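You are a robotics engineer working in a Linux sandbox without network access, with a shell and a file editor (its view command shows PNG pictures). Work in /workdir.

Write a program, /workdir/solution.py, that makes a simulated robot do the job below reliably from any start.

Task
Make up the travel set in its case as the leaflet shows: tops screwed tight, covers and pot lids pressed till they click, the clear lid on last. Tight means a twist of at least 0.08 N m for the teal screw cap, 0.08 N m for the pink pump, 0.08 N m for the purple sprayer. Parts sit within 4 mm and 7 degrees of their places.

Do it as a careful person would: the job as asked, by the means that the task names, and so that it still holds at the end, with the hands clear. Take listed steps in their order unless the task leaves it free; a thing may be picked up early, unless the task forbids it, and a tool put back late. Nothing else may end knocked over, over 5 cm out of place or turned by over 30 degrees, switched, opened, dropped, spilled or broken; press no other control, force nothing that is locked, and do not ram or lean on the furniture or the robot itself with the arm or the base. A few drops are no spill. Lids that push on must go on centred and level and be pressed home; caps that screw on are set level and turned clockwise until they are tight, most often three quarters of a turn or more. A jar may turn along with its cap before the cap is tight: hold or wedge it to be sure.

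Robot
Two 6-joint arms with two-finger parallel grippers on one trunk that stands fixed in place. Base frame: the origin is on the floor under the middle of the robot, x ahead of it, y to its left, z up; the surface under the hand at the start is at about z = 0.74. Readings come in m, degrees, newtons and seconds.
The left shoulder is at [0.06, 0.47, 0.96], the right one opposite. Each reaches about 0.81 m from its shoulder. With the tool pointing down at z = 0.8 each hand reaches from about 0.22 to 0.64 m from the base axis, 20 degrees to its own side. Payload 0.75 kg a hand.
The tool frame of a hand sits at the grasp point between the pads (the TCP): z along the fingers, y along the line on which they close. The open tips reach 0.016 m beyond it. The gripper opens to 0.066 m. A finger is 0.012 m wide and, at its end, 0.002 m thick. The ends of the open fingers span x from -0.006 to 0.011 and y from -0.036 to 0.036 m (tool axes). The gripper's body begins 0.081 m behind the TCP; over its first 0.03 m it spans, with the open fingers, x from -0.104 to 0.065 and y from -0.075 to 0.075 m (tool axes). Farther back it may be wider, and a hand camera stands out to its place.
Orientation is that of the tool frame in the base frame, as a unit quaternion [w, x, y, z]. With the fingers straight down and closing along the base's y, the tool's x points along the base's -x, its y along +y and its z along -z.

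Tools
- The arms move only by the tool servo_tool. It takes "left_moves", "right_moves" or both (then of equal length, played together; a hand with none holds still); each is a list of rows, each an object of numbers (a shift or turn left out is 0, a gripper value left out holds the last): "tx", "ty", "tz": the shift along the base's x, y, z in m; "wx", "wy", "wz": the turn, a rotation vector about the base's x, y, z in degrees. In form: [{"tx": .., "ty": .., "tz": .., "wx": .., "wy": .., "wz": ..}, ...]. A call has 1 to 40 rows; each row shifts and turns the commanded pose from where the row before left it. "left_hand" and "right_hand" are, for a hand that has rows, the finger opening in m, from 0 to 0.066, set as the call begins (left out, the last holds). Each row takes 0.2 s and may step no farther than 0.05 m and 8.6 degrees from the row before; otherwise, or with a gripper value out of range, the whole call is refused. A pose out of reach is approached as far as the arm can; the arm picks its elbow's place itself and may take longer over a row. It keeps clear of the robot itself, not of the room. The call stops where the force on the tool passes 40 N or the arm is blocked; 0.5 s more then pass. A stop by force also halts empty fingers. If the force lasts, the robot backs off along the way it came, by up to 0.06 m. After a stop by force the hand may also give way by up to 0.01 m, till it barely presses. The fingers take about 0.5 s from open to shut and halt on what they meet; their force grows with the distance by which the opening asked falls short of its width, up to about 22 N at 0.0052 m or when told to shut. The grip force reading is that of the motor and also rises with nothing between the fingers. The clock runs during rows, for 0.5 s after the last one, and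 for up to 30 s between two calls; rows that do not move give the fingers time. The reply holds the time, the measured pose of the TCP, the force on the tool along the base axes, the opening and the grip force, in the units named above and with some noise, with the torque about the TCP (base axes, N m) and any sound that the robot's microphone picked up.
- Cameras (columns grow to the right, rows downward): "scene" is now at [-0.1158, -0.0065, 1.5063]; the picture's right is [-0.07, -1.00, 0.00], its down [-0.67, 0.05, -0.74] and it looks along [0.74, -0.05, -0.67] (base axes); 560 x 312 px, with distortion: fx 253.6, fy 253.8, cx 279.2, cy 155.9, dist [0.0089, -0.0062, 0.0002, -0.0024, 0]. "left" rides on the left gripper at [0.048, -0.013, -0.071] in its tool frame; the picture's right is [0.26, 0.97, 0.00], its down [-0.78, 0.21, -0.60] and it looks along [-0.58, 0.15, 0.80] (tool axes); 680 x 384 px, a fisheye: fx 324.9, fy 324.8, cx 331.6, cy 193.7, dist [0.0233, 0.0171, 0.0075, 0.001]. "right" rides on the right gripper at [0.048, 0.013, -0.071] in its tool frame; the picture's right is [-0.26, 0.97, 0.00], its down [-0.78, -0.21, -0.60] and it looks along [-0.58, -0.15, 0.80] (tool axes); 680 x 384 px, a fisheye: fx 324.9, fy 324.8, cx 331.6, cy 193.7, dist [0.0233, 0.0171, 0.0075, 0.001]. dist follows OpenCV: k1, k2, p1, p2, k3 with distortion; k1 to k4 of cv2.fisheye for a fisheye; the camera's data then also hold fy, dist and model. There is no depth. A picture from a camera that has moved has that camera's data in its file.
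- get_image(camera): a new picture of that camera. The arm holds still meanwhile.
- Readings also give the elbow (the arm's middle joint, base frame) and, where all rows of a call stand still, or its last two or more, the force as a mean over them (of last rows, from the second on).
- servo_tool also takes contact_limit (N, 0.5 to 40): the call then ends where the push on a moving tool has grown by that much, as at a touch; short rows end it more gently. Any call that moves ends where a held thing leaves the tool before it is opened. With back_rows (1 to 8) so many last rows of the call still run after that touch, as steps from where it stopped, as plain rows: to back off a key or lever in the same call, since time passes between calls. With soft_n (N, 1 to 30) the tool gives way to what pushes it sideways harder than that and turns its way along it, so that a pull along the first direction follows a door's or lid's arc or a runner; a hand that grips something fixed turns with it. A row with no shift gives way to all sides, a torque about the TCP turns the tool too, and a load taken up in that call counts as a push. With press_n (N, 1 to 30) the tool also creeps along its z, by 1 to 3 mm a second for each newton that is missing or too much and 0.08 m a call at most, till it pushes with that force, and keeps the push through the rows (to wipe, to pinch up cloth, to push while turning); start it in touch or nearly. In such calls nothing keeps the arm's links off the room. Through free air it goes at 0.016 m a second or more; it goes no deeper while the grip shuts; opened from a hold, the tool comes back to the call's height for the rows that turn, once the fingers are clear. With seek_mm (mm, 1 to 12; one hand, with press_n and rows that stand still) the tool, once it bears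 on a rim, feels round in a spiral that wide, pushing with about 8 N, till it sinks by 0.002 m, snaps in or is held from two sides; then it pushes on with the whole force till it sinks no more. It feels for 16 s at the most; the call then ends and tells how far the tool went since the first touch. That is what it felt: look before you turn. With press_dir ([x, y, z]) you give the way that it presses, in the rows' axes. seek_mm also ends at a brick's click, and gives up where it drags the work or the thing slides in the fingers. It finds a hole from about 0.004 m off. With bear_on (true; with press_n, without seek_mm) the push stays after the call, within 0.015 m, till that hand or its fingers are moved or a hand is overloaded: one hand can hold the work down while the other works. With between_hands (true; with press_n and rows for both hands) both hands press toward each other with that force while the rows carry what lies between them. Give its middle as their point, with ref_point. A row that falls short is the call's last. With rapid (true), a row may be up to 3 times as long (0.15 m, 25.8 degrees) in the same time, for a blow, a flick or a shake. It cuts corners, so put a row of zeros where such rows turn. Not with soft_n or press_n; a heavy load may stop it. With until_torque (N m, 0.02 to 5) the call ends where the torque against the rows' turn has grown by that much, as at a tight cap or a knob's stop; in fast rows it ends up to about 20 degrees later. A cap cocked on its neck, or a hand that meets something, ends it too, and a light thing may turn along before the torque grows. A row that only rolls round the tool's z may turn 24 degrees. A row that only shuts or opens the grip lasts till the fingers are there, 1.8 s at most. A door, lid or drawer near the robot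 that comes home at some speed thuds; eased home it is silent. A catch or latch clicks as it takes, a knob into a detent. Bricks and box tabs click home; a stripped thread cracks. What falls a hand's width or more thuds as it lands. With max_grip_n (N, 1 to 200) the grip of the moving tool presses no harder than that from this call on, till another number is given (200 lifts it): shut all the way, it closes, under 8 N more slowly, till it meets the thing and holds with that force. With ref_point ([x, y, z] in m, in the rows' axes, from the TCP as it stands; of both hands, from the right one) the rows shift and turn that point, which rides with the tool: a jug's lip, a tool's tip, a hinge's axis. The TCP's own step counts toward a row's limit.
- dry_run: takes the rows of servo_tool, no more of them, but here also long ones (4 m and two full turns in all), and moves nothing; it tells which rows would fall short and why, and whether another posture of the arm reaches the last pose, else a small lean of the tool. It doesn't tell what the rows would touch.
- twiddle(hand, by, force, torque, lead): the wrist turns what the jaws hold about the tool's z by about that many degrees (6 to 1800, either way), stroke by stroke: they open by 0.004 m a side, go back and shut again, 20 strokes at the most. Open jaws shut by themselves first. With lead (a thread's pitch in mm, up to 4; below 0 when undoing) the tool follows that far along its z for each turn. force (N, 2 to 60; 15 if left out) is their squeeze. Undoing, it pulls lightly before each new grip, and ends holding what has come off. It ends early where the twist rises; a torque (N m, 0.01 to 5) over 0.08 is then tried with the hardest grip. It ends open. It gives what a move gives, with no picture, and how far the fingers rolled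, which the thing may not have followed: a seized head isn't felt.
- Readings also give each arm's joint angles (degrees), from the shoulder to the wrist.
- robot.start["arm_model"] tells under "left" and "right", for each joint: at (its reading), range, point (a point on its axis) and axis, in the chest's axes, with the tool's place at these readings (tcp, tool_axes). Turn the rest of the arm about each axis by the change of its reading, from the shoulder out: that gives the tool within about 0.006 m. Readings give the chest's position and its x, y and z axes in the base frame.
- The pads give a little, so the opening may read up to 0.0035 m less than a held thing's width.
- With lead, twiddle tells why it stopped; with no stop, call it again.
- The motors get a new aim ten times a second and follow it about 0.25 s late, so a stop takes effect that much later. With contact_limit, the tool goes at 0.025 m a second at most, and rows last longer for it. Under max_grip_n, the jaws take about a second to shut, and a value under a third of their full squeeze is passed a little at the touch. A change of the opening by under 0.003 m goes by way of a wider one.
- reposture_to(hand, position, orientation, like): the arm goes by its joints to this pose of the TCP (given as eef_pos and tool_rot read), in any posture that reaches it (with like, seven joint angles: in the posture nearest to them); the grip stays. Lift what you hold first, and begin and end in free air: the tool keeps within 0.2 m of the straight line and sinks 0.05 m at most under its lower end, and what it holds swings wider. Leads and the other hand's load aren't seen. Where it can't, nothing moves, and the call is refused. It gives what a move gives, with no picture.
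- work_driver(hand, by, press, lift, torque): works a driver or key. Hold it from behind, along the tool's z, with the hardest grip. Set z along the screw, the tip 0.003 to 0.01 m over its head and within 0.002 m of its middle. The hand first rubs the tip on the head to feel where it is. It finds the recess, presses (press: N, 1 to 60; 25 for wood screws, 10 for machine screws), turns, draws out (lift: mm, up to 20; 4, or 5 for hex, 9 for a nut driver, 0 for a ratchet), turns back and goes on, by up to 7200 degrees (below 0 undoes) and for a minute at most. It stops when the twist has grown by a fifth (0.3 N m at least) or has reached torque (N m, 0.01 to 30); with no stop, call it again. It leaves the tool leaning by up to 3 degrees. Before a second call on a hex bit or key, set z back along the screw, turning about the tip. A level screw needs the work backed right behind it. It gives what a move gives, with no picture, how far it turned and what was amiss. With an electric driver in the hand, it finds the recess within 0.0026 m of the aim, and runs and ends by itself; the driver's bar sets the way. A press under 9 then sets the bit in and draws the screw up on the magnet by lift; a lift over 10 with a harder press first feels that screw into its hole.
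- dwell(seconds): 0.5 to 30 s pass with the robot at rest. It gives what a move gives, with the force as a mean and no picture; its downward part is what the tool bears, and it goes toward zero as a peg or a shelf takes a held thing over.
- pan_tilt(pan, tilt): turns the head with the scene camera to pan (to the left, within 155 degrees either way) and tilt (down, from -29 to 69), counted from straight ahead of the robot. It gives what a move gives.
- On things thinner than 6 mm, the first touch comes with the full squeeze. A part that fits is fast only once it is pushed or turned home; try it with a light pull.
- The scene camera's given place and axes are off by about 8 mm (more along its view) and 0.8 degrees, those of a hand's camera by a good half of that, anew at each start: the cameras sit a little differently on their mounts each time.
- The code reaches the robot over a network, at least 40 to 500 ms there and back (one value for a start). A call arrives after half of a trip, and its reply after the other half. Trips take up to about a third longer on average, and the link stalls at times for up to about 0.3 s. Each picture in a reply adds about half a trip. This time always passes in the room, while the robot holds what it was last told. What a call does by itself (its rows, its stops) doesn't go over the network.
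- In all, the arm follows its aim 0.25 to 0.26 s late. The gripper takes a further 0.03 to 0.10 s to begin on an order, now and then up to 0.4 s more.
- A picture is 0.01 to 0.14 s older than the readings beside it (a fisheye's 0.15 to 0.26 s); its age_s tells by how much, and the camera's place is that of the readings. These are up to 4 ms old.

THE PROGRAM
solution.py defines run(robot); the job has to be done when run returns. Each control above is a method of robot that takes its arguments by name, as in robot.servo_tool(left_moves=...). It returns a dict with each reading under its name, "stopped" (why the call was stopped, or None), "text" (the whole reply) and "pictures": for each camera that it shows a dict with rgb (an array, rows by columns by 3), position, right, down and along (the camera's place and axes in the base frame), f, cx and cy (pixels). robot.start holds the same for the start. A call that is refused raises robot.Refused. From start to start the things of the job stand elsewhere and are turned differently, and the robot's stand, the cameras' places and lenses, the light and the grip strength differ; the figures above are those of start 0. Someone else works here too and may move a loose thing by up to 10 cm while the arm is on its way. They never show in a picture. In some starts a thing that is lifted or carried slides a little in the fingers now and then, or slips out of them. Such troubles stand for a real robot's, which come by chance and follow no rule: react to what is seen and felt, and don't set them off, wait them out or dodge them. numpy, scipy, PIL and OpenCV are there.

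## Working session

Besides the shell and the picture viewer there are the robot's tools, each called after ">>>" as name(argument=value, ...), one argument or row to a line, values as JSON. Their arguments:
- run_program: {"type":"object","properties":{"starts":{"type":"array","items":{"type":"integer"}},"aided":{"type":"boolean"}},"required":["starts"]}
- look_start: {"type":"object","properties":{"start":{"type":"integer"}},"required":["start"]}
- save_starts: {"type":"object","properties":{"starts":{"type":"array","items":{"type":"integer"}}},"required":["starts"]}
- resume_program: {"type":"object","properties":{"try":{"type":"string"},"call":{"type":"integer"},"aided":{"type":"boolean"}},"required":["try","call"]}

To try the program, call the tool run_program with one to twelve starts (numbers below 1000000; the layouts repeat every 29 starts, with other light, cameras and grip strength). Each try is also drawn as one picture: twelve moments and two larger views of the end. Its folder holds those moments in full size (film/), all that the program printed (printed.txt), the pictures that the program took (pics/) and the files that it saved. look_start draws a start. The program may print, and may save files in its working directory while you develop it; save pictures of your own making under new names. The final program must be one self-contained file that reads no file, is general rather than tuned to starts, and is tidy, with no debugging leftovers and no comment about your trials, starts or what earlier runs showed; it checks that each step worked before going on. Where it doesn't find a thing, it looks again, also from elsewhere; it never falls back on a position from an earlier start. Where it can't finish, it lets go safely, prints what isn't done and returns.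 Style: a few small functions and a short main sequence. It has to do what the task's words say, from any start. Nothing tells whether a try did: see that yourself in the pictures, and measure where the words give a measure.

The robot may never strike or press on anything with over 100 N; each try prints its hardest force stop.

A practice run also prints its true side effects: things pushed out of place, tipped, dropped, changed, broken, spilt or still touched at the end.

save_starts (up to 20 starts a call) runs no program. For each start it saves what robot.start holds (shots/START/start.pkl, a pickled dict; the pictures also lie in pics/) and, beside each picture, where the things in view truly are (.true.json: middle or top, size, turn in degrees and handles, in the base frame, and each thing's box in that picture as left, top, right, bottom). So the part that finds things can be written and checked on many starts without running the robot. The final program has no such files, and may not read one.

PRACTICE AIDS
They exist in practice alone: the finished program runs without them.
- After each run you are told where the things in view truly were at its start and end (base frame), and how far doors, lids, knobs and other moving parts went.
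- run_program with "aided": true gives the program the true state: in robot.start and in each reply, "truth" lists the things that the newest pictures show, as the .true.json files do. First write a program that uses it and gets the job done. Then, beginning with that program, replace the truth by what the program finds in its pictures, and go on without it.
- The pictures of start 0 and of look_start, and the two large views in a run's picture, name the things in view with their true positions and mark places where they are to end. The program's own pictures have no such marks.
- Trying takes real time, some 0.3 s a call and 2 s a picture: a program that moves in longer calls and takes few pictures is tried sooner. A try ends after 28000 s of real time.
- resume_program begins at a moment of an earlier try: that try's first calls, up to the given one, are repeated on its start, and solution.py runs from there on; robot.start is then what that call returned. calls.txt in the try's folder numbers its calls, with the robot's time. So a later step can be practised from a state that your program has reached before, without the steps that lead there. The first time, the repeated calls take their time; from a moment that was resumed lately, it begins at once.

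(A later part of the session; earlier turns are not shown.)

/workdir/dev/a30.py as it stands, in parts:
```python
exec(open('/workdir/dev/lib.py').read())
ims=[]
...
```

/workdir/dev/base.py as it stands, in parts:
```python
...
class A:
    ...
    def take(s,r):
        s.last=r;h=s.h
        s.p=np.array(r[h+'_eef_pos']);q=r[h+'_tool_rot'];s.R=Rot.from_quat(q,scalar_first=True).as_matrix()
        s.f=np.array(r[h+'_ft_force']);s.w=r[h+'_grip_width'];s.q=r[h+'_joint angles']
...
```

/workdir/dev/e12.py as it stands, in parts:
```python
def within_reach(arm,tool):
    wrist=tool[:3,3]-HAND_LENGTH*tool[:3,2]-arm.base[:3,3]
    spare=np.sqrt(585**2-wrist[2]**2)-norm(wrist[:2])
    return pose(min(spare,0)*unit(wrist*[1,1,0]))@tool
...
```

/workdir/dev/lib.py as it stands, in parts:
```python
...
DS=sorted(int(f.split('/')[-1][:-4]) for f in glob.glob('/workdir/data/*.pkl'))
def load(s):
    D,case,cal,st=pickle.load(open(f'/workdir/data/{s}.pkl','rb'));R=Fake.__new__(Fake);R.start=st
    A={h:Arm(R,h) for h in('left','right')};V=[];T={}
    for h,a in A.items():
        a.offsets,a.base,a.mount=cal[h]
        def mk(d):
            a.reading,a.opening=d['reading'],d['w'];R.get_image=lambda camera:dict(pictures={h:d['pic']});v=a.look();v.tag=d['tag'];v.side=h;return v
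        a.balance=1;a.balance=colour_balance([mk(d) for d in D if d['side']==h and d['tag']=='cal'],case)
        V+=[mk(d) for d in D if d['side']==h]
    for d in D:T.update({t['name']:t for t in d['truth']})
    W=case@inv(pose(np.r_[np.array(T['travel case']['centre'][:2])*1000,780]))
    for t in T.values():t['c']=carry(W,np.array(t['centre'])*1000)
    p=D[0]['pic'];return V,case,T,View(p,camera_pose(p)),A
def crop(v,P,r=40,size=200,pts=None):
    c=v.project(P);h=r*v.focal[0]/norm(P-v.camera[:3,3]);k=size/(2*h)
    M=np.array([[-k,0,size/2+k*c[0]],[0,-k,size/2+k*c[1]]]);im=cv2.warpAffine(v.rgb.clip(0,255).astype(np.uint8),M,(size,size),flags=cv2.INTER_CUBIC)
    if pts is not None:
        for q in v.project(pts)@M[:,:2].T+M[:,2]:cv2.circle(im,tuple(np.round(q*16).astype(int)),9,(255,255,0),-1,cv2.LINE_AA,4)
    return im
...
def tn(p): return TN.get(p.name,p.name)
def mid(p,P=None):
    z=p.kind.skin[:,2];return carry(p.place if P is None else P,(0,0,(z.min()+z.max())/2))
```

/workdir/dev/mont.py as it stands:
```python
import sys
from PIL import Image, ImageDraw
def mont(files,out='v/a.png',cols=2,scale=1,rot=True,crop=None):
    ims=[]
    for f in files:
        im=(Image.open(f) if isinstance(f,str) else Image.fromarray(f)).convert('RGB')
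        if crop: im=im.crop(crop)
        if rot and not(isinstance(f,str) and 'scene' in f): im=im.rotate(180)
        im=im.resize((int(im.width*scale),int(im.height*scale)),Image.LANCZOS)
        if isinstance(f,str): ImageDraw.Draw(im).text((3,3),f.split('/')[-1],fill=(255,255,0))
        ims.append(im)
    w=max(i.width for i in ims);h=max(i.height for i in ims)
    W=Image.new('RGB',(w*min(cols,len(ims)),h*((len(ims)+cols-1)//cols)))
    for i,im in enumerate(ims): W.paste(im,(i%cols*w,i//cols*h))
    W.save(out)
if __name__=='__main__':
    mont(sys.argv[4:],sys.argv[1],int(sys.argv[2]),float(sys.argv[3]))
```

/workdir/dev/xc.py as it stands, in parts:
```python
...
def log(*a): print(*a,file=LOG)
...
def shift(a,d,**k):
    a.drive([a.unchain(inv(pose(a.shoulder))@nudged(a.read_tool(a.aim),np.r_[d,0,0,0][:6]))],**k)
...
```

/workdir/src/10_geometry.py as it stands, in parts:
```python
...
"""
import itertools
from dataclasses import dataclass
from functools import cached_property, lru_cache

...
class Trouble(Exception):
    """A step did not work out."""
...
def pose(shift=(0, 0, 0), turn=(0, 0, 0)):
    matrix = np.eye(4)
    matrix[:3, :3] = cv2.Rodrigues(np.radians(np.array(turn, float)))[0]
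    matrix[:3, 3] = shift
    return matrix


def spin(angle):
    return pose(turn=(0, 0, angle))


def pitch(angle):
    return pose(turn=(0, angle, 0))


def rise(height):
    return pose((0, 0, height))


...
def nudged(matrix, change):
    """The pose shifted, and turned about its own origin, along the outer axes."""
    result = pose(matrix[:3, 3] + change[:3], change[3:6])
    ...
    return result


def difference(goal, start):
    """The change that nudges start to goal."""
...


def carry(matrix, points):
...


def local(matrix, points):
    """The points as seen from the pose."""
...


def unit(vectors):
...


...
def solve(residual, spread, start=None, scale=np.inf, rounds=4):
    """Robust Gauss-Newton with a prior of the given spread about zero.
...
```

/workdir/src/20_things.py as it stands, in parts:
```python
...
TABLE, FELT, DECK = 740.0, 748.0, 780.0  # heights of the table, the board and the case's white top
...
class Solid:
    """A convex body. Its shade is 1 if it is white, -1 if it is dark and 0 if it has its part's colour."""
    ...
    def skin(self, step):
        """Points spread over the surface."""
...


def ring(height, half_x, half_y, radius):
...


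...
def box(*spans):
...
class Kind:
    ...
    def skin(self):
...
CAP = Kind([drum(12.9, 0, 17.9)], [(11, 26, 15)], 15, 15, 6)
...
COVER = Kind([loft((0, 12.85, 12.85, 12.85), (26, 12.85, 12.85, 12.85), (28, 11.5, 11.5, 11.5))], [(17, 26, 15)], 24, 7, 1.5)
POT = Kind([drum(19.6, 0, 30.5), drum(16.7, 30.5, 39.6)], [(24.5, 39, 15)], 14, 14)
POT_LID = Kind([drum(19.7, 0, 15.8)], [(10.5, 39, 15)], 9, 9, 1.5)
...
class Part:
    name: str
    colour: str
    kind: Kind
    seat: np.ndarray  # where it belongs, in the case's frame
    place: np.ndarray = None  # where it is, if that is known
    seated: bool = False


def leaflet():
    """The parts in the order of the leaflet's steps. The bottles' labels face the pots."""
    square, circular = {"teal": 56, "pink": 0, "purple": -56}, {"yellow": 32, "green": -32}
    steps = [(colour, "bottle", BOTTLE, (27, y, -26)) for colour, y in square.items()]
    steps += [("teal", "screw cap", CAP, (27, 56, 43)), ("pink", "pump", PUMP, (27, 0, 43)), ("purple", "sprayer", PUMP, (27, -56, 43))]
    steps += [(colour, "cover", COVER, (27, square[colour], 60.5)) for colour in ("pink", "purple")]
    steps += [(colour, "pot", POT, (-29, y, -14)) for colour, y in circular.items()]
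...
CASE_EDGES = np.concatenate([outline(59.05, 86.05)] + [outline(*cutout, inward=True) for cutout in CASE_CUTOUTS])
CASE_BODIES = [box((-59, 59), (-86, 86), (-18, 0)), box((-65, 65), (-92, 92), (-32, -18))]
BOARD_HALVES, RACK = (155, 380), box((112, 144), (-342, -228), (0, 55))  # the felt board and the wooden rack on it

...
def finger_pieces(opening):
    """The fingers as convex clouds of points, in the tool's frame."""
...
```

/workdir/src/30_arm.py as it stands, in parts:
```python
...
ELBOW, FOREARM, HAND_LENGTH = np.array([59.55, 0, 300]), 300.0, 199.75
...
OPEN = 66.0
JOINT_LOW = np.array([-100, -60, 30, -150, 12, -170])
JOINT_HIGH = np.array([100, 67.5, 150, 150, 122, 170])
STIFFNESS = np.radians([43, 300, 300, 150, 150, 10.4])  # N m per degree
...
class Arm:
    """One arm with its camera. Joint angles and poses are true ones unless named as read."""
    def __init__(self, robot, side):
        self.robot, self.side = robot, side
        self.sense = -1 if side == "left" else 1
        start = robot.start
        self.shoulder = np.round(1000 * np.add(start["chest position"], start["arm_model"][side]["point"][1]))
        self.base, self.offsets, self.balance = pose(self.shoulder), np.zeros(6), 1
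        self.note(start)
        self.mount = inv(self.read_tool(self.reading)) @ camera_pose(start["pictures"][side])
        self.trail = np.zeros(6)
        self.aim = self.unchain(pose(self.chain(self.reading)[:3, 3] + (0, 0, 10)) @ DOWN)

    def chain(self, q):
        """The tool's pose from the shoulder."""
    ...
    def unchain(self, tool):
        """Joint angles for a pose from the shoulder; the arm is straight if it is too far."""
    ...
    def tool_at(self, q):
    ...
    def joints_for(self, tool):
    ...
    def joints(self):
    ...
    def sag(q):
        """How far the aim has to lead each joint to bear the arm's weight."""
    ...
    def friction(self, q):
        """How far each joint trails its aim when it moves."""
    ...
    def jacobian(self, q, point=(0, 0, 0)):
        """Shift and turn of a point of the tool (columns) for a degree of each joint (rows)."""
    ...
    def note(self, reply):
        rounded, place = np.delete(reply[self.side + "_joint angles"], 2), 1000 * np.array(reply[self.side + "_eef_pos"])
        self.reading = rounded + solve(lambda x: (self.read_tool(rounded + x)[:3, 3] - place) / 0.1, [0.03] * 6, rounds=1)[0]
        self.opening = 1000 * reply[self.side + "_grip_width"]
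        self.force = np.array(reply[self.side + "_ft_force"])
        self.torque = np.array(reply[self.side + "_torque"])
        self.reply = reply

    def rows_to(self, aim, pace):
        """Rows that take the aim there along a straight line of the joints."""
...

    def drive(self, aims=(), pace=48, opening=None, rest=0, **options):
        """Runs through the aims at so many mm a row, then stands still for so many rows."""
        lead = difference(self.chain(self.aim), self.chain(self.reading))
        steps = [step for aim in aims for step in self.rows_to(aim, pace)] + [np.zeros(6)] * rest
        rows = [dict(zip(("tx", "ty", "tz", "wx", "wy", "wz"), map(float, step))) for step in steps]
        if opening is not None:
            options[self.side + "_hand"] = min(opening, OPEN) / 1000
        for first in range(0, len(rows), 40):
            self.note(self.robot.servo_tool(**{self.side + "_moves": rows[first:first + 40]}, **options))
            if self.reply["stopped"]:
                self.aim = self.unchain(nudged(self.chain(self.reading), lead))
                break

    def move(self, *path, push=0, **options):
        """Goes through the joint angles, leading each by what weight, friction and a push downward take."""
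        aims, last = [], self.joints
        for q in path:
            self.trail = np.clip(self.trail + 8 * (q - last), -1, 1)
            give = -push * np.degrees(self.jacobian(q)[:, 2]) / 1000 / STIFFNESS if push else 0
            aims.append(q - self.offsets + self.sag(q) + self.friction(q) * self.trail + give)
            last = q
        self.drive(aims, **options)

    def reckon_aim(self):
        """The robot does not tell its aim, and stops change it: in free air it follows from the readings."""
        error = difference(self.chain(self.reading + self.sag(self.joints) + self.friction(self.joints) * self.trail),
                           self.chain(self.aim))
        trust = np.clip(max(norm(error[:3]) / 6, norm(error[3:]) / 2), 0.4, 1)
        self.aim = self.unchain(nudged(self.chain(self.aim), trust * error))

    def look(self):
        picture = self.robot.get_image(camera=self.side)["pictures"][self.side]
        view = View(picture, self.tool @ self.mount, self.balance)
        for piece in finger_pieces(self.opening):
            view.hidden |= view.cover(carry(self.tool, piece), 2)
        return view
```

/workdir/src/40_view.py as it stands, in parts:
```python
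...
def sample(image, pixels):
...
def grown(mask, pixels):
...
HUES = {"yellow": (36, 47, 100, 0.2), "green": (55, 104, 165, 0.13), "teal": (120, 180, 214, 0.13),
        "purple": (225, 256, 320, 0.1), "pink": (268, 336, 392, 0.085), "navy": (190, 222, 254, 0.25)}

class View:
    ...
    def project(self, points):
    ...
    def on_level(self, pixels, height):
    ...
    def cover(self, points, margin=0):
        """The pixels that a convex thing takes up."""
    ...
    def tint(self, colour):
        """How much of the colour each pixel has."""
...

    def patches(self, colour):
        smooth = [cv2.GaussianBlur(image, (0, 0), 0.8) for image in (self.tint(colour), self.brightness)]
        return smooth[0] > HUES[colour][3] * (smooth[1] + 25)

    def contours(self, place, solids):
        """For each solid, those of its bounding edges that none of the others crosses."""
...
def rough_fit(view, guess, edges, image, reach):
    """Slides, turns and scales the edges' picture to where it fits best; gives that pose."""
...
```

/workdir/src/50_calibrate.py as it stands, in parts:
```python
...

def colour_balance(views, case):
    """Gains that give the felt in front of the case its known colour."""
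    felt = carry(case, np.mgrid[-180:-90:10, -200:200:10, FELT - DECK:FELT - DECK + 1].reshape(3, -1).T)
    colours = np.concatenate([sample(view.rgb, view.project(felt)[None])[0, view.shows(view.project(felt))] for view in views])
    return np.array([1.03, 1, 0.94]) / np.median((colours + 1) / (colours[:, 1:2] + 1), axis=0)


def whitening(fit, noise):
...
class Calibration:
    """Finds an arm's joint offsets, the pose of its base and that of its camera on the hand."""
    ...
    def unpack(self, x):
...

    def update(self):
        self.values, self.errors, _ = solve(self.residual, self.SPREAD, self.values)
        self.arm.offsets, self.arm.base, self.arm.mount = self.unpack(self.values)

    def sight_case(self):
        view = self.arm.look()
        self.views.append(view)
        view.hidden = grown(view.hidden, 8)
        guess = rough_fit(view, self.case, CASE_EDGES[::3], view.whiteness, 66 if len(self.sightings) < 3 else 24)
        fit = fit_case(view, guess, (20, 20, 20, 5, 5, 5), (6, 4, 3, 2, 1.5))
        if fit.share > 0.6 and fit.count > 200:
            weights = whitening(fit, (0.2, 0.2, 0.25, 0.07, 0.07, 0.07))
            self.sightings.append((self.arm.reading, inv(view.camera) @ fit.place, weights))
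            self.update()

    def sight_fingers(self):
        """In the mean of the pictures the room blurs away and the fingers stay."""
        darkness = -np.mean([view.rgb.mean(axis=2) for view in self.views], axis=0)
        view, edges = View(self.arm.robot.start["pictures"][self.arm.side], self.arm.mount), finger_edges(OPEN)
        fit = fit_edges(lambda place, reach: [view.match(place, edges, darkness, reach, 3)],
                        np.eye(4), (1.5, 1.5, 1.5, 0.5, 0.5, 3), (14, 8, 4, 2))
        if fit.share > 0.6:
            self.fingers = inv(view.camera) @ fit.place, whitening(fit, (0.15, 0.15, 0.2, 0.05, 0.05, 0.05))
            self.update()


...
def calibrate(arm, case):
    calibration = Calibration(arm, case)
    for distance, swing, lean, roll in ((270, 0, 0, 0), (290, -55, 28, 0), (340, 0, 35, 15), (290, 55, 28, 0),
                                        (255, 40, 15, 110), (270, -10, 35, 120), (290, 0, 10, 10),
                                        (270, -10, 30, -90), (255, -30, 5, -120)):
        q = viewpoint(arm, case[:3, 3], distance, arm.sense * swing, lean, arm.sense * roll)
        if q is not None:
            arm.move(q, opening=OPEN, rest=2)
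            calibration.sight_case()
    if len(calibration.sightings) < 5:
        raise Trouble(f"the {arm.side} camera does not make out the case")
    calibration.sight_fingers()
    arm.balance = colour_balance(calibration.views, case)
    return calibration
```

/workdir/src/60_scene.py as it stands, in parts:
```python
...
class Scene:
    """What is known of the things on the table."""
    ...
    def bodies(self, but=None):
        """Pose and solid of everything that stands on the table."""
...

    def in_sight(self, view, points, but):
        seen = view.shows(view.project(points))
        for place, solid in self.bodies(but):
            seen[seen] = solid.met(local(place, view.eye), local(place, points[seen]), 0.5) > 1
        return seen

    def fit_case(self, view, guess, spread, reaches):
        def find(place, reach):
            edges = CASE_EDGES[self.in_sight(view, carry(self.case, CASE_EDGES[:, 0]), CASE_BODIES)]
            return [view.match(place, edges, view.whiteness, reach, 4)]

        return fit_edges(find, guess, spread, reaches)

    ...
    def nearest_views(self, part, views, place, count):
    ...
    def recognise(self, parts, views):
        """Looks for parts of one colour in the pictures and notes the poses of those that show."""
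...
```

View /workdir/v/a.png

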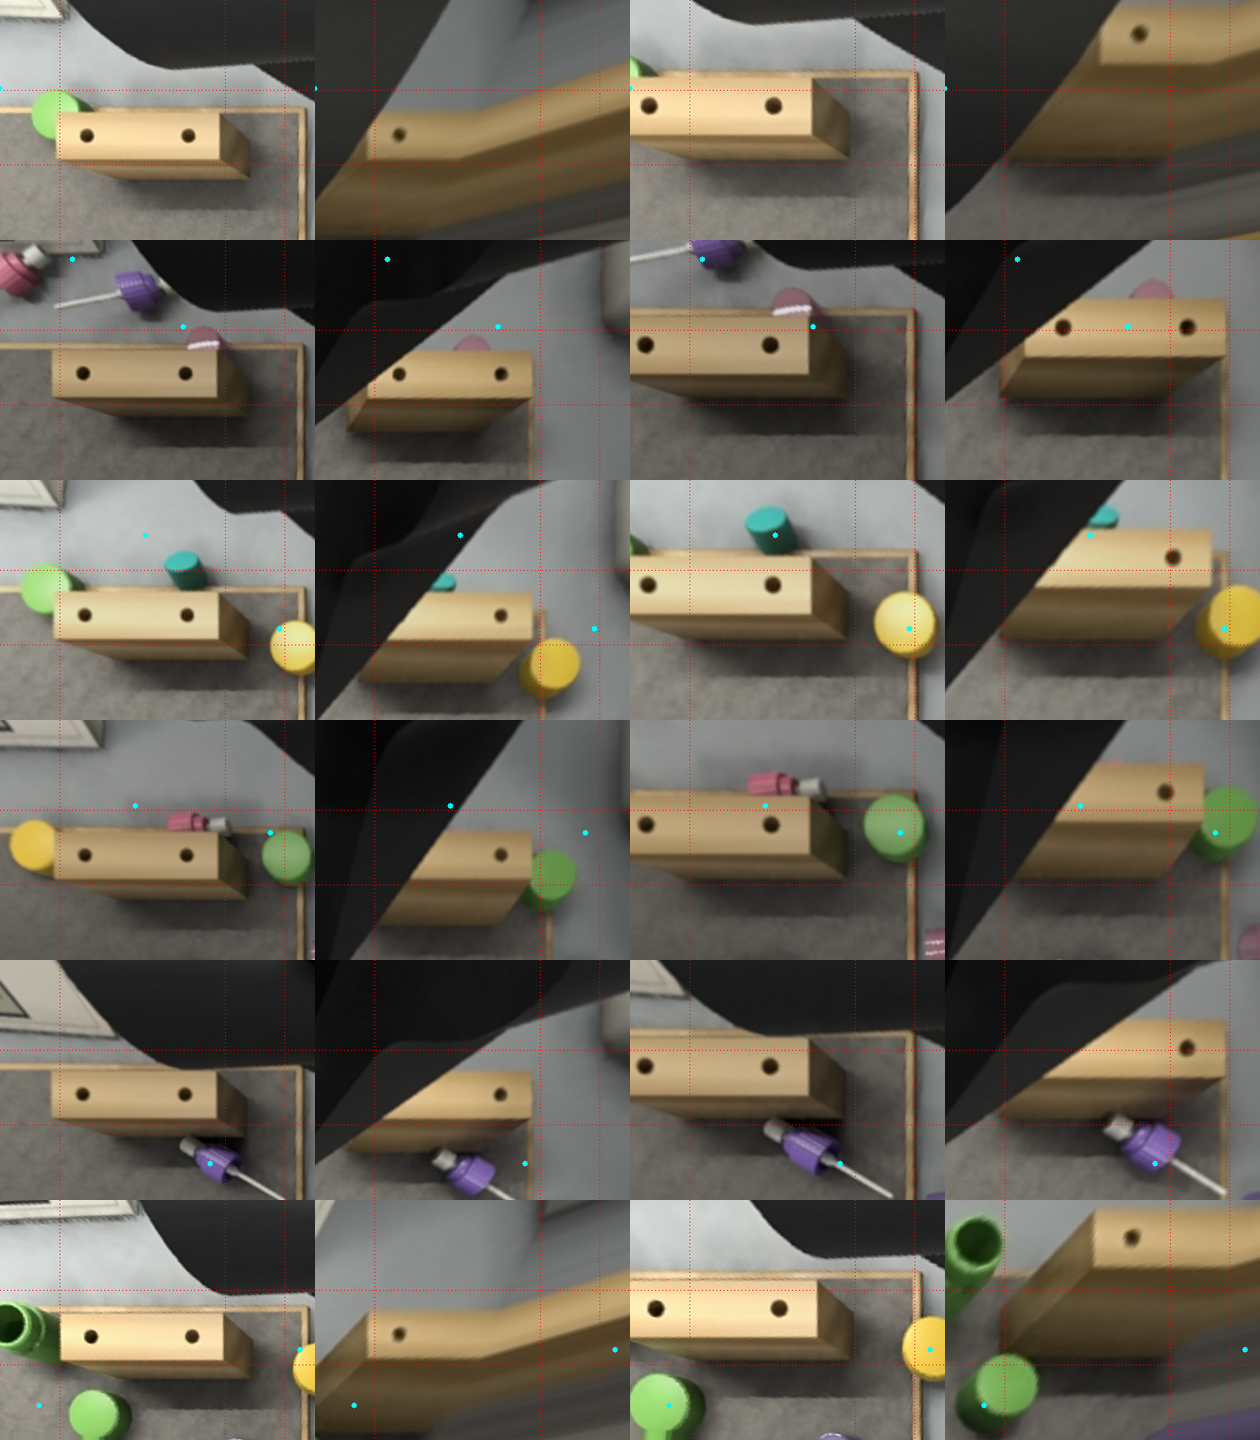

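```bash
cd /workdir && sed -i 's/box((112, 144), (-342, -228), (0, 55))/box((94, 126), (-335, -225), (0, 54))/' src/20_things.py && python - <<'E'
s=open('/workdir/src/40_view.py').read()
s=s.replace('''    def patches(self, colour):
''','''    def patches(self, colour):
        if colour == "navy":  # walls and table have its hue, but are not darker than what is round them
            around = cv2.morphologyEx(self.whiteness, cv2.MORPH_CLOSE, np.ones((71, 71)))
            return (self.tint(colour) > HUES[colour][3] * self.brightness) & (self.whiteness < 0.75 * around)
''').replace('"navy": (190, 222, 254, 0.25)','"navy": (170, 224, 278, 0.13)')
open('/workdir/src/40_view.py','w').write(s)
s=open('/workdir/dev/lib.py').read()
s=s.replace("def load(s):","def load(s,recal=None):").replace("v.side=h;return v","v.side=h;v.reading=d['reading'];return v")
s=s.replace("    for d in D:T.update","""        if recal:
            vs=[v for v in V if v.side==h];recal(a,Arm(R,h).mount,case,vs)
            for v in vs:v.camera=a.tool_at(v.reading+a.offsets)@a.mount;v.eye=v.camera[:3,3]
    for d in D:T.update""")
open('/workdir/dev/lib.py','w').write(s)
E
cat > dev/b6.py <<'E'
exec(open('dev/lib.py').read())
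def recal(a,m0,case,vs):
    m=a.mount;a.mount=m0;c=Calibration(a,case);a.mount=m
    for v in vs:
        if v.tag not in('cal','survey'):continue
        f=fit_case(v,case,(20,20,20,5,5,5),(6,4,3,2,1.5))
        if f.share>.6 and f.count>150:c.sightings.append((v.reading,inv(v.camera)@f.place,whitening(f,(.2,.2,.25,.07,.07,.07))))
    c.update();c.views=[v for v in vs if v.tag=='cal'];c.sight_fingers();print(' ',a.side,len(c.sightings),'rms %.2f'%np.sqrt(np.mean(c.errors**2)),end='')
for s in [int(x) for x in sys.argv[1:]]:
  print(s)
  for rc in(None,recal):
    V,case,T,sv,A=load(s,rc);sc=Scene(case);E={'left':[],'right':[]}
    for p in sc.parts:
        t=T[tn(p)]
        if t['tilt']==0: p.place=pose(t['c']-(0,0,p.kind.skin[:,2].max()/2),(0,0,t['yaw']))
    for p in sc.parts[:-1]:
        if p.place is None:continue
        for v in sc.nearest_views(p,[v for v in V if v.tag!='cal'],p.place,4):
            c=carry(p.place,p.kind.middle);z=unit(c-v.eye);pv=pose(c,np.degrees(unit(np.cross((0,0,1),z))*np.arccos(z[2])))
            f=sc.fit(p,[v],p.place,(5,5,.01,.01,.01,.01),(8,5,3,2),pv)
            if f.share>.8 and f.count>50 and norm(c-v.eye)<400:E[v.side].append(norm(f.place[:3,3]-p.place[:3,3]))
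    print('  ',{h:(len(e),round(float(np.median(e)),1),round(float(np.max(e)),1)) for h,e in E.items() if e})
E
export OMP_NUM_THREADS=1 OPENBLAS_NUM_THREADS=1; (python dev/b6.py 0 1 6 8 9 > v/o1 2>&1 & python dev/b6.py 13 14 16 18 21 25 > v/o2 2>&1; wait; cat v/o1 v/o2)
```

```text
0
   {'left': (10, 0.8, 1.0), 'right': (14, 0.7, 1.3)}
  left 12 rms 0.45  right 10 rms 0.93   {'left': (10, 0.7, 1.1), 'right': (14, 0.6, 1.0)}
1
   {'left': (12, 0.4, 1.0), 'right': (5, 0.6, 1.3)}
  left 12 rms 0.60  right 12 rms 0.56   {'left': (12, 0.4, 1.0), 'right': (5, 0.5, 0.9)}
6
   {'left': (8, 0.7, 1.8), 'right': (9, 0.7, 1.4)}
  left 12 rms 0.52  right 13 rms 0.95   {'left': (8, 0.6, 1.5), 'right': (9, 0.5, 1.0)}
8
   {'left': (4, 0.4, 0.8), 'right': (14, 0.8, 1.3)}
  left 12 rms 0.60  right 13 rms 0.74   {'left': (4, 0.5, 0.7), 'right': (14, 0.6, 1.4)}
9
   {'left': (14, 0.6, 1.5), 'right': (13, 0.9, 1.4)}
  left 12 rms 0.55  right 11 rms 0.71   {'left': (14, 0.5, 2.0), 'right': (13, 0.8, 1.7)}
13
   {'left': (7, 0.8, 1.2), 'right': (7, 0.6, 1.1)}
  left 13 rms 0.63  right 12 rms 0.54   {'left': (7, 0.5, 0.9), 'right': (7, 0.2, 0.7)}
14
   {'left': (9, 0.6, 0.7), 'right': (11, 0.8, 1.9)}
  left 12 rms 0.55  right 12 rms 0.69   {'left': (9, 0.5, 0.8), 'right': (11, 0.6, 1.2)}
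16
   {'left': (6, 0.3, 0.7), 'right': (8, 0.6, 1.6)}
  left 12 rms 0.55  right 12 rms 0.79   {'left': (6, 0.5, 0.8), 'right': (8, 0.4, 0.8)}
18
   {'left': (11, 1.0, 1.6), 'right': (8, 0.8, 1.6)}
  left 12 rms 0.94  right 12 rms 0.51   {'left': (11, 1.2, 1.6), 'right': (8, 0.6, 1.1)}
21
   {'left': (7, 0.5, 1.8), 'right': (5, 0.9, 4.4)}
  left 12 rms 0.59  right 10 rms 1.19   {'left': (7, 0.6, 2.0), 'right': (5, 0.9, 3.3)}
25
   {'left': (7, 0.6, 0.7), 'right': (13, 0.4, 0.7)}
  left 12 rms 0.42  right 13 rms 0.70   {'left': (7, 0.3, 0.7), 'right': (13, 0.4, 0.7)}
```

```bash
cd /workdir && cat > dev/b7.py <<'E'
exec(open('dev/lib.py').read())
ims=[];U={}
def prof(v,p,P,end):
    sk=p.kind.skin;z=sk[:,2].max()*end;r=norm(sk[abs(sk[:,2]-z)<3,:2],axis=1).max()
    e=local(P,v.eye)-(0,0,z);fac=unit(e)[2]*(2*end-1)
    rings=np.array([ring(z,k*r,k*r,k*r) for k in(.3,.6,.88)]);px=v.project(carry(P,rings))
    t=sample(v.tint(p.colour),px);b=sample(v.brightness,px)
    s=t/(b+5)
    return fac,norm(e),1-np.median(t[:2])/np.median(t[2]),1-np.median(s[:2])/np.median(s[2]),np.median(s[:2]),carry(P,rings[2])
for s in DS:
    V,case,T,sv,A=load(s);sc=Scene(case)
    for col in('navy','teal','pink','purple','yellow','green'):sc.recognise([p for p in sc.parts if p.colour==col],V)
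    print(s,[p.name for p in sc.parts if p.place is None or norm(mid(p)-T[tn(p)]['c'])>4])
    for p in sc.parts:
        if p.kind not in(CAP,COVER,POT,POT_LID) or p.place is None:continue
        if T[tn(p)]['tilt']<40:
            for v in sc.nearest_views(p,V,p.place,3):
                f=sc.fit(p,[v],p.place,(2,2,.5,1,1,1),(4,2));r=prof(v,p,f.place,int(f.place[2,2]>0))
                if r[0]>.4 and f.share>.7:U.setdefault(p.name.split(' ',1)[1],[]).append(r[2:4])
            continue
        for v in sc.nearest_views(p,V,p.place,4):
            f=sc.fit(p,[v],p.place,(2,2,.5,1,1,1),(4,2));a,b=sorted((prof(v,p,f.place,e) for e in(0,1)),key=lambda r:-r[0])
            im=crop(v,mid(p),28,170,a[5][::3])
            cv2.putText(im,'f%.2f d%d'%a[:2],(2,12),0,.45,(255,255,255));cv2.putText(im,'t%.2f s%.2f %.2f'%(a[2],a[3],a[4]/b[4]),(2,164),0,.45,(255,255,255));ims.append(im)
mont(ims,'v/a.png',8,1,False)
for k,u in U.items():print(k,len(u),np.percentile(u,[0,10,50,90,100],axis=0).T)
E
python dev/b7.py
```

```text
0 ['pink bottle']
1 ['pink cover']
6 []
8 []
9 ['pink pump']
13 []
14 []
16 ['yellow pot']
18 ['yellow pot']
21 []
25 ['green pot']
screw cap 25 [[-0.39 -0.33 -0.18 -0.08 -0.  ]
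 [-0.34 -0.26 -0.13 -0.04  0.08]]
cover 40 [[-1.15 -0.83 -0.52 -0.35 -0.2 ]
 [-0.61 -0.55 -0.3  -0.17 -0.06]]
pot 60 [[ 0.13  0.4   0.55  0.79  0.9 ]
 [-2.02 -0.85 -0.34  0.32  0.88]]
pot lid 62 [[-0.26 -0.17 -0.07  0.02  0.24]
 [-0.2  -0.13 -0.04  0.06  0.29]]/workdir/dev/b7.py:9: RuntimeWarning: invalid value encountered in scalar divide
  return fac,norm(e),1-np.median(t[:2])/np.median(t[2]),1-np.median(s[:2])/np.median(s[2]),np.median(s[:2]),carry(P,rings[2])
```

View /workdir/v/a.png

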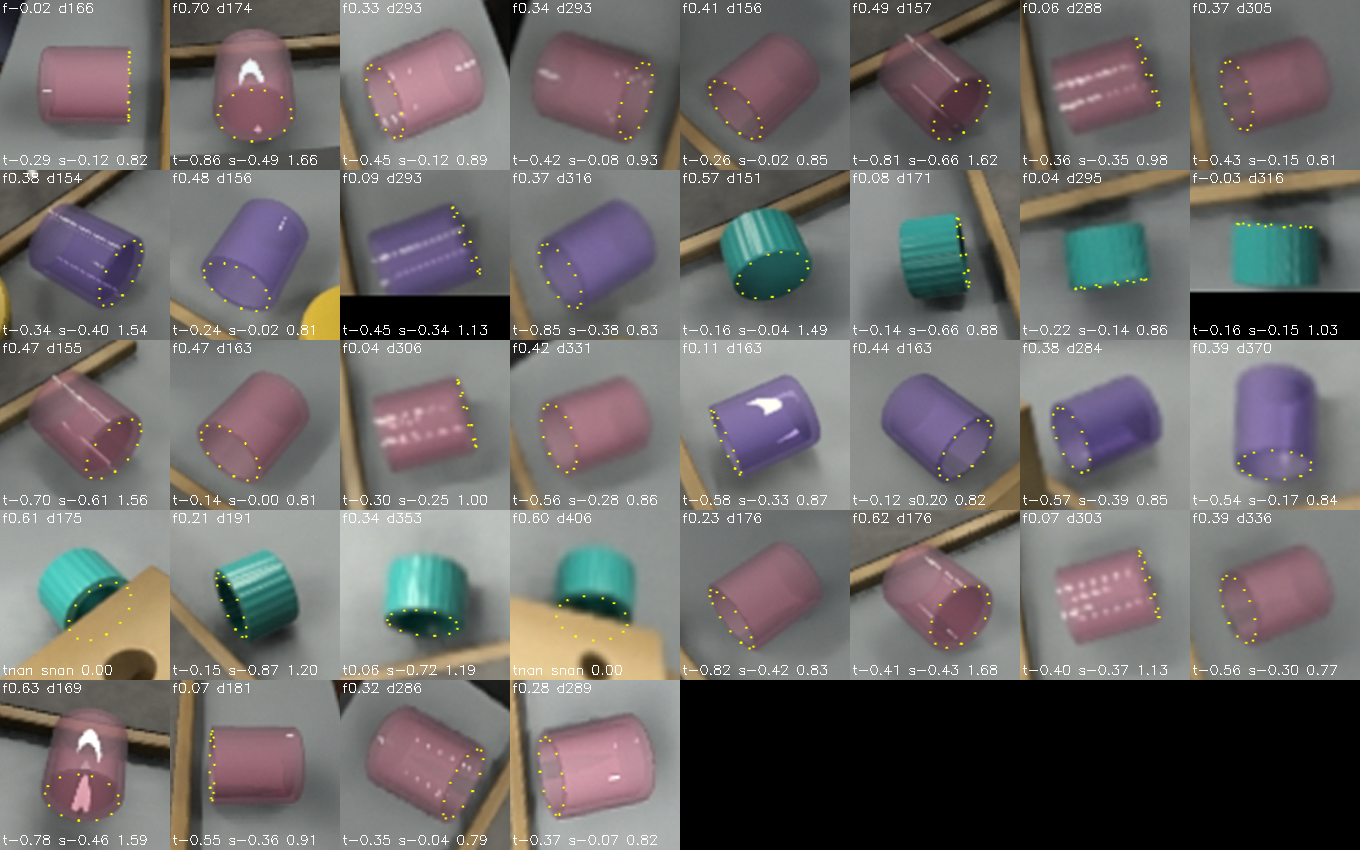

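```bash
cd /workdir && python - <<'E'
s=open('src/20_things.py').read()
s+='''HAND_BODY = np.concatenate([box(*spans).skin(16) for spans in (
    ((-41, 25), (-78, 78), (-108, -62)), ((-33, 33), (-33, 33), (-235, -105)),
    ((42, 68), (-28, 28), (-93, -59)), ((-115, -35), (-28, 28), (-143, -92)))])


@lru_cache(maxsize=None)
def hand_points(opening):
    return np.concatenate([HAND_BODY] + [Solid(piece).skin(8) for piece in finger_pieces(opening)])


'''
open('src/20_things.py','w').write(s)

s=open('src/30_arm.py').read()
s=s.replace("        self.trail = np.zeros(6)\n","        self.trail, self.goal, self.loaded = np.zeros(6), self.joints, self.joints\n")
s=s.replace("        self.note(start)\n","        self.clicked = False\n        self.note(start)\n")
s=s.replace('''        self.force = np.array(reply[self.side + "_ft_force"])
        self.torque = np.array(reply[self.side + "_torque"])
        self.reply = reply
''','''        self.clicked |= bool(re.search(r"heard:.*(snap|click)", reply["text"]))
        self.stopped = reply["stopped"]
''')
a=s.index('    def drive(');b=s.index('    def reckon_aim')
s=s[:a]+'''    def drive(self, aims=(), pace=48, opening=None, rest=0, **options):
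        """Runs through the aims at so many mm a row, then stands still for so many rows."""
        lead = difference(self.chain(self.aim), self.chain(self.reading))
        steps = [step for aim in aims for step in self.rows_to(aim, pace)] + [np.zeros(6)] * rest
        rows = [dict(zip(("tx", "ty", "tz", "wx", "wy", "wz"), map(float, step))) for step in steps]
        if opening is not None:
            options[self.side + "_hand"] = min(opening, OPEN) / 1000
        for first in range(0, len(rows), 40):
            self.note(self.robot.servo_tool(**{self.side + "_moves": rows[first:first + 40]}, **options))
            if self.stopped:
                self.aim = self.unchain(nudged(self.chain(self.reading), lead))
                self.goal = self.loaded = self.joints
                if "until_torque" not in options:
                    raise Trouble(self.stopped)
                return

    def move(self, *path, push=0, **options):
        """Goes through the joint angles, leading each by what weight, friction and a push downward take."""
        aims = []
        for q in path:
            loaded = q - push * np.degrees(self.jacobian(q)[:, 2]) / 1000 / STIFFNESS if push else q
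            self.trail = np.clip(self.trail + 8 * (loaded - self.loaded), -1, 1)
            self.goal, self.loaded = q, loaded
            aims.append(loaded - self.offsets + self.sag(q) + self.friction(q) * self.trail)
        self.drive(aims, **options)

    def line(self, start, end, step=20):
        change = difference(end, start)
        count = int(max(norm(change[:3]) / step, norm(change[3:]) / 7)) + 1
        return [self.joints_for(nudged(start, change * (k + 1) / count)) for k in range(count)]

    def glide(self, tool, step=12, **options):
        """Goes straight to a pose."""
        self.move(*self.line(self.tool_at(self.goal), tool, step), **options)

    def lowered(self, depth):
        """The pose last asked for, but this far under where the tool is."""
        tool = self.tool_at(self.goal)
        return rise(self.tool[2, 3] - depth - tool[2, 3]) @ tool

    def grip(self, opening, force=200):
        self.drive(rest=1, opening=opening, max_grip_n=force)

    def wrist_step(self, point, shift):
        """The turn of the wrist that shifts a point of the tool sideways. The wrist has the least friction."""
        slopes = self.jacobian(self.goal, point)[3:] * (1, 1, 0.3, 0.3, 0.3, 1)
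        return np.r_[0, 0, 0, np.linalg.lstsq(slopes.T, np.r_[shift[:2], 0, 0, 0, 0])[0]]

    def settle(self, tool, point=(0, 0, 0), tolerance=0.5):
        """Brings a point of the tool to its place in free air. A wag of the hand frees the joints."""
        for wag in (1.5, -1.5, 1.5, -1.5, 1.5):
            error = carry(tool, point) - carry(self.tool, point)
            if norm(error) > 2.8:
                self.glide(pose(0.8 * error) @ self.tool_at(self.goal))
            elif norm(error[:2]) > tolerance:
                self.trail[:3] = 0
                q = self.goal + self.wrist_step(point, 0.75 * error)
                self.move(q + (0, 0, 0, 0, 0, wag), q)

'''+s[b:]
s=s.replace('''    def look(self):''','''    def within_reach(self, tool, reach=585):
        wrist = carry(tool, (0, 0, -HAND_LENGTH)) - self.base[:3, 3]
        spare = np.sqrt(max(reach ** 2 - wrist[2] ** 2, 0)) - norm(wrist[:2])
        return pose(min(spare, 0) * unit(wrist * (1, 1, 0))) @ tool

    def strain(self, tool):
        """How awkward the pose is for the arm; inf if it is out of its range."""
        q = self.joints_for(tool)
        if np.any((q < JOINT_LOW) | (q > JOINT_HIGH)):
            return np.inf
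        return np.clip([(58 - q[2]) / 10, (28 - q[4]) / 8, (abs(q[3]) - 70) / 30, (abs(q[5]) - 120) / 50], 0, None).sum()

    def look(self):''')
s=s.replace("JOINT_LOW = np.array([-100, -60, 30, -150, 12, -170])","JOINT_LOW = np.array([-100, -60, 30, -130, 12, -172])").replace("[100, 67.5, 150, 150, 122, 170]","[100, 67.5, 150, 130, 122, 172]")
open('src/30_arm.py','w').write(s)
s=open('src/10_geometry.py').read()
s=s.replace("import itertools\n","import itertools\nimport re\n")
open('src/10_geometry.py','w').write(s)

s=open('src/50_calibrate.py').read()
a=s.index('    def update(self)');b=s.index('    def sight_fingers')
s=s[:a]+'''    def update(self):
        self.values = solve(self.residual, self.SPREAD, self.values, scale=4)[0]
        self.arm.offsets, self.arm.base, self.arm.mount = self.unpack(self.values)
        for view, reading in zip(self.views, self.readings):
            view.camera[:] = self.arm.tool_at(reading + self.arm.offsets) @ self.arm.mount

    def sight_case(self, search=0):
        """Takes a picture and uses it if the case shows within so many pixels of where it is expected."""
        view = self.arm.look()
        view.hidden = grown(view.hidden, 8 if search else 0)
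        self.views.append(view)
        self.readings.append(self.arm.reading)
        guess = rough_fit(view, self.case, CASE_EDGES[::3], view.whiteness, search) if search else self.case
        fit = Scene(self.case).fit_case(view, guess, (20, 20, 20, 5, 5, 5), (6, 4, 3, 2, 1.5))
        if fit.share > 0.6 and fit.count > 180:
            weights = whitening(fit, (0.2, 0.2, 0.25, 0.07, 0.07, 0.07))
            self.sightings.append((self.arm.reading, inv(view.camera) @ fit.place, weights))
            self.update()

'''+s[b:]
s=s.replace("calibration.sight_case()","calibration.sight_case(66 if len(calibration.sightings) < 3 else 24)")
a=s.index('def fit_case');b=s.index('def colour_balance');s=s[:a]+s[b:]
open('src/50_calibrate.py','w').write(s)

s=open('src/60_scene.py').read()
s=s.replace('''    def in_sight(''','''    def room(self, points, but=None, far=20):
        """How near the points come to anything that stands on the table."""
        low, high, gap = points.min(axis=0), points.max(axis=0), far
        for place, solid in self.bodies(but):
            middle = carry(place, solid.middle)
            if norm(middle - np.clip(middle, low, high)) < solid.radius + far:
                gap = min(gap, solid.gap(local(place, points[points[:, 2] < middle[2] + solid.radius + far]), far))
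        return gap

    def note_furniture(self, view):
        """Keeps the hands off the big pale things behind the board, and near the board."""
        beside = carry(self.board, np.mgrid[-150:150:30, -440:441:880, -8:-7].reshape(3, -1).T)
        pale = (view.whiteness > 1.15 * np.median(sample(view.whiteness, view.project(beside)[None]))) & (view.rgb[..., 2] < 1.04 * view.rgb[..., 0])
        pale &= ~view.cover(carry(self.case, CASE_BODIES[0].points), 2)
        self.furniture = [Solid(carry(self.board, box((-900, 900), (side * 615, side * 900), (-50, 900)).points)) for side in (1,)]
        for blob in cv2.findContours(cv2.morphologyEx(pale.astype(np.uint8), cv2.MORPH_OPEN, np.ones((3, 3))), cv2.RETR_EXTERNAL, cv2.CHAIN_APPROX_SIMPLE)[0]:
            footprint = view.on_level(cv2.convexHull(blob), TABLE)
            if cv2.contourArea(blob) > 400 and local(self.board, footprint)[:, 0].min() > 100:
                self.furniture.append(Solid(np.r_[footprint, footprint + (0, 0, 270)]))
        return pale

    def in_sight(''')
s=s.rstrip()+'''

    def read_label(self, part, views):
        """Turns a bottle's frame to its label. Tells whether the pictures leave no doubt."""
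        plain = np.full(4, -1.0)
        for side, view in itertools.product(range(4), views):
            face = part.place @ spin(90 * side) @ pose((17.4, 0, 45))
            points = carry(face, np.mgrid[0:1, -8:9:4, -8:9:4].reshape(3, -1).T)
            eye = local(face, view.eye)
            if unit(eye)[0] > 0.3 and norm(eye) < 450 and self.in_sight(view, points, part).all():
                plain[side] = max(plain[side], np.mean(view.saturation(part.colour, points) > 1.8 * HUES[part.colour][3]))
        plain[plain < 0] = 0.5
        part.place = part.place @ spin(90 * plain.argmin())
        return np.diff(np.sort(plain))[0] > 0.25

    def read_ends(self, part, views):
        """Turns a round part's frame over if its mouth shows at the other end. Tells whether that is sure."""
        length, radius = part.kind.solids[-1].high[2], part.kind.solids[-1].high[0]
        evidence = 0.3 * part.place[2, 2]
        for view in self.nearest_views(part, views, part.place, 6):
            ends = [part.place @ rise(length), part.place @ pitch(180)]
            near, far = sorted(ends, key=lambda end: norm(end[:3, 3] - view.eye))
            inside, rim = (np.concatenate([ring(0, *[share * radius] * 3) for share in shares]) for shares in ((0.3, 0.6), (0.87,)))
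            eye = local(near, view.eye)
            if unit(eye)[2] > 0.3 and self.in_sight(view, carry(near, inside), part).mean() > 0.9:
                if part.kind is COVER:  # it is see-through, and paler at its mouth
                    shut = [np.median(view.saturation(part.colour, carry(end, inside))) + 0.01 for end in (near, far)]
                    shut = np.log(shut[0] / shut[1] / 1.13)
                else:
                    shut = [sample(view.brightness, view.project(carry(near, points))[None]) + 1 for points in (inside, rim)]
                    shut = np.log(np.percentile(shut[0], 20) / np.median(shut[1]) / 0.72)
                agrees = (near is ends[0]) != (part.kind is POT)
                evidence += np.clip(shut, -0.35, 0.35) * (1 if agrees else -1) * unit(eye)[2] * 400 / norm(eye)
        if evidence < 0:
            part.turn_over()
        return abs(evidence) > 0.3


'''
open('src/60_scene.py','w').write(s)
s=open('src/40_view.py').read()
s=s.replace('''    def patches(''','''    def saturation(self, colour, points):
        pixels = self.project(points)[None]
        return sample(self.tint(colour), pixels)[0] / (sample(self.brightness, pixels)[0] + 5)

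    def patches(''')
open('src/40_view.py','w').write(s)
s=open('src/20_things.py').read()
s=s.replace('''    seated: bool = False
''','''    seated: bool = False

    @property
    def middle(self):
        return carry(self.place, self.kind.middle)

    def turn_over(self):
        self.place = self.place @ rise(self.kind.solids[-1].high[2]) @ pitch(180)
''')
open('src/20_things.py','w').write(s)
E
cat > dev/b8.py <<'E'
exec(open('dev/lib.py').read())
ims=[]
for s in DS:
    V,case,T,sv,A=load(s);sc=Scene(case);sv.rgb*=colour_balance([sv],case).astype(np.float32);m=sc.note_furniture(sv);im=sv.rgb.clip(0,255).astype(np.uint8);im[m,2]=0
    for f in sc.furniture[1:]:
        cv2.polylines(im,[sv.project(f.points[:len(f.points)//2]).round().astype(np.int32)],True,(255,0,0))
    print(s,[(local(case,f.low)[:2].round().tolist()) for f in sc.furniture[1:]],local(case,T['travel set leaflet']['c']) if 'travel set leaflet' in T else '')
    ims.append(im[:170,110:480])
mont(ims,'v/a.png',3,1.2,False)
E
python dev/b8.py
```

```text
0 [[122.0, -311.0], [198.0, -238.0]] [292.  27.  93.]
1 [[109.0, -307.0]] [278.   0.  93.]
6 [[107.0, -409.0]] [286.  27.  93.]
8 [[118.0, -346.0]] [260. 121.  93.]
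9 [[120.0, -305.0]] [281.  -2.  93.]
13 [[111.0, -153.0], [142.0, -337.0]] [248. -24.  93.]
14 [[110.0, -341.0]] [274. -25.  93.]
16 [[115.0, -52.0], [115.0, -386.0], [175.0, -300.0]] [272.  68.  93.]
18 [[125.0, -404.0]] [258.  56.  93.]
21 [] [279. -23.  93.]
25 [[116.0, -335.0]] [288. -23.  93.]
```

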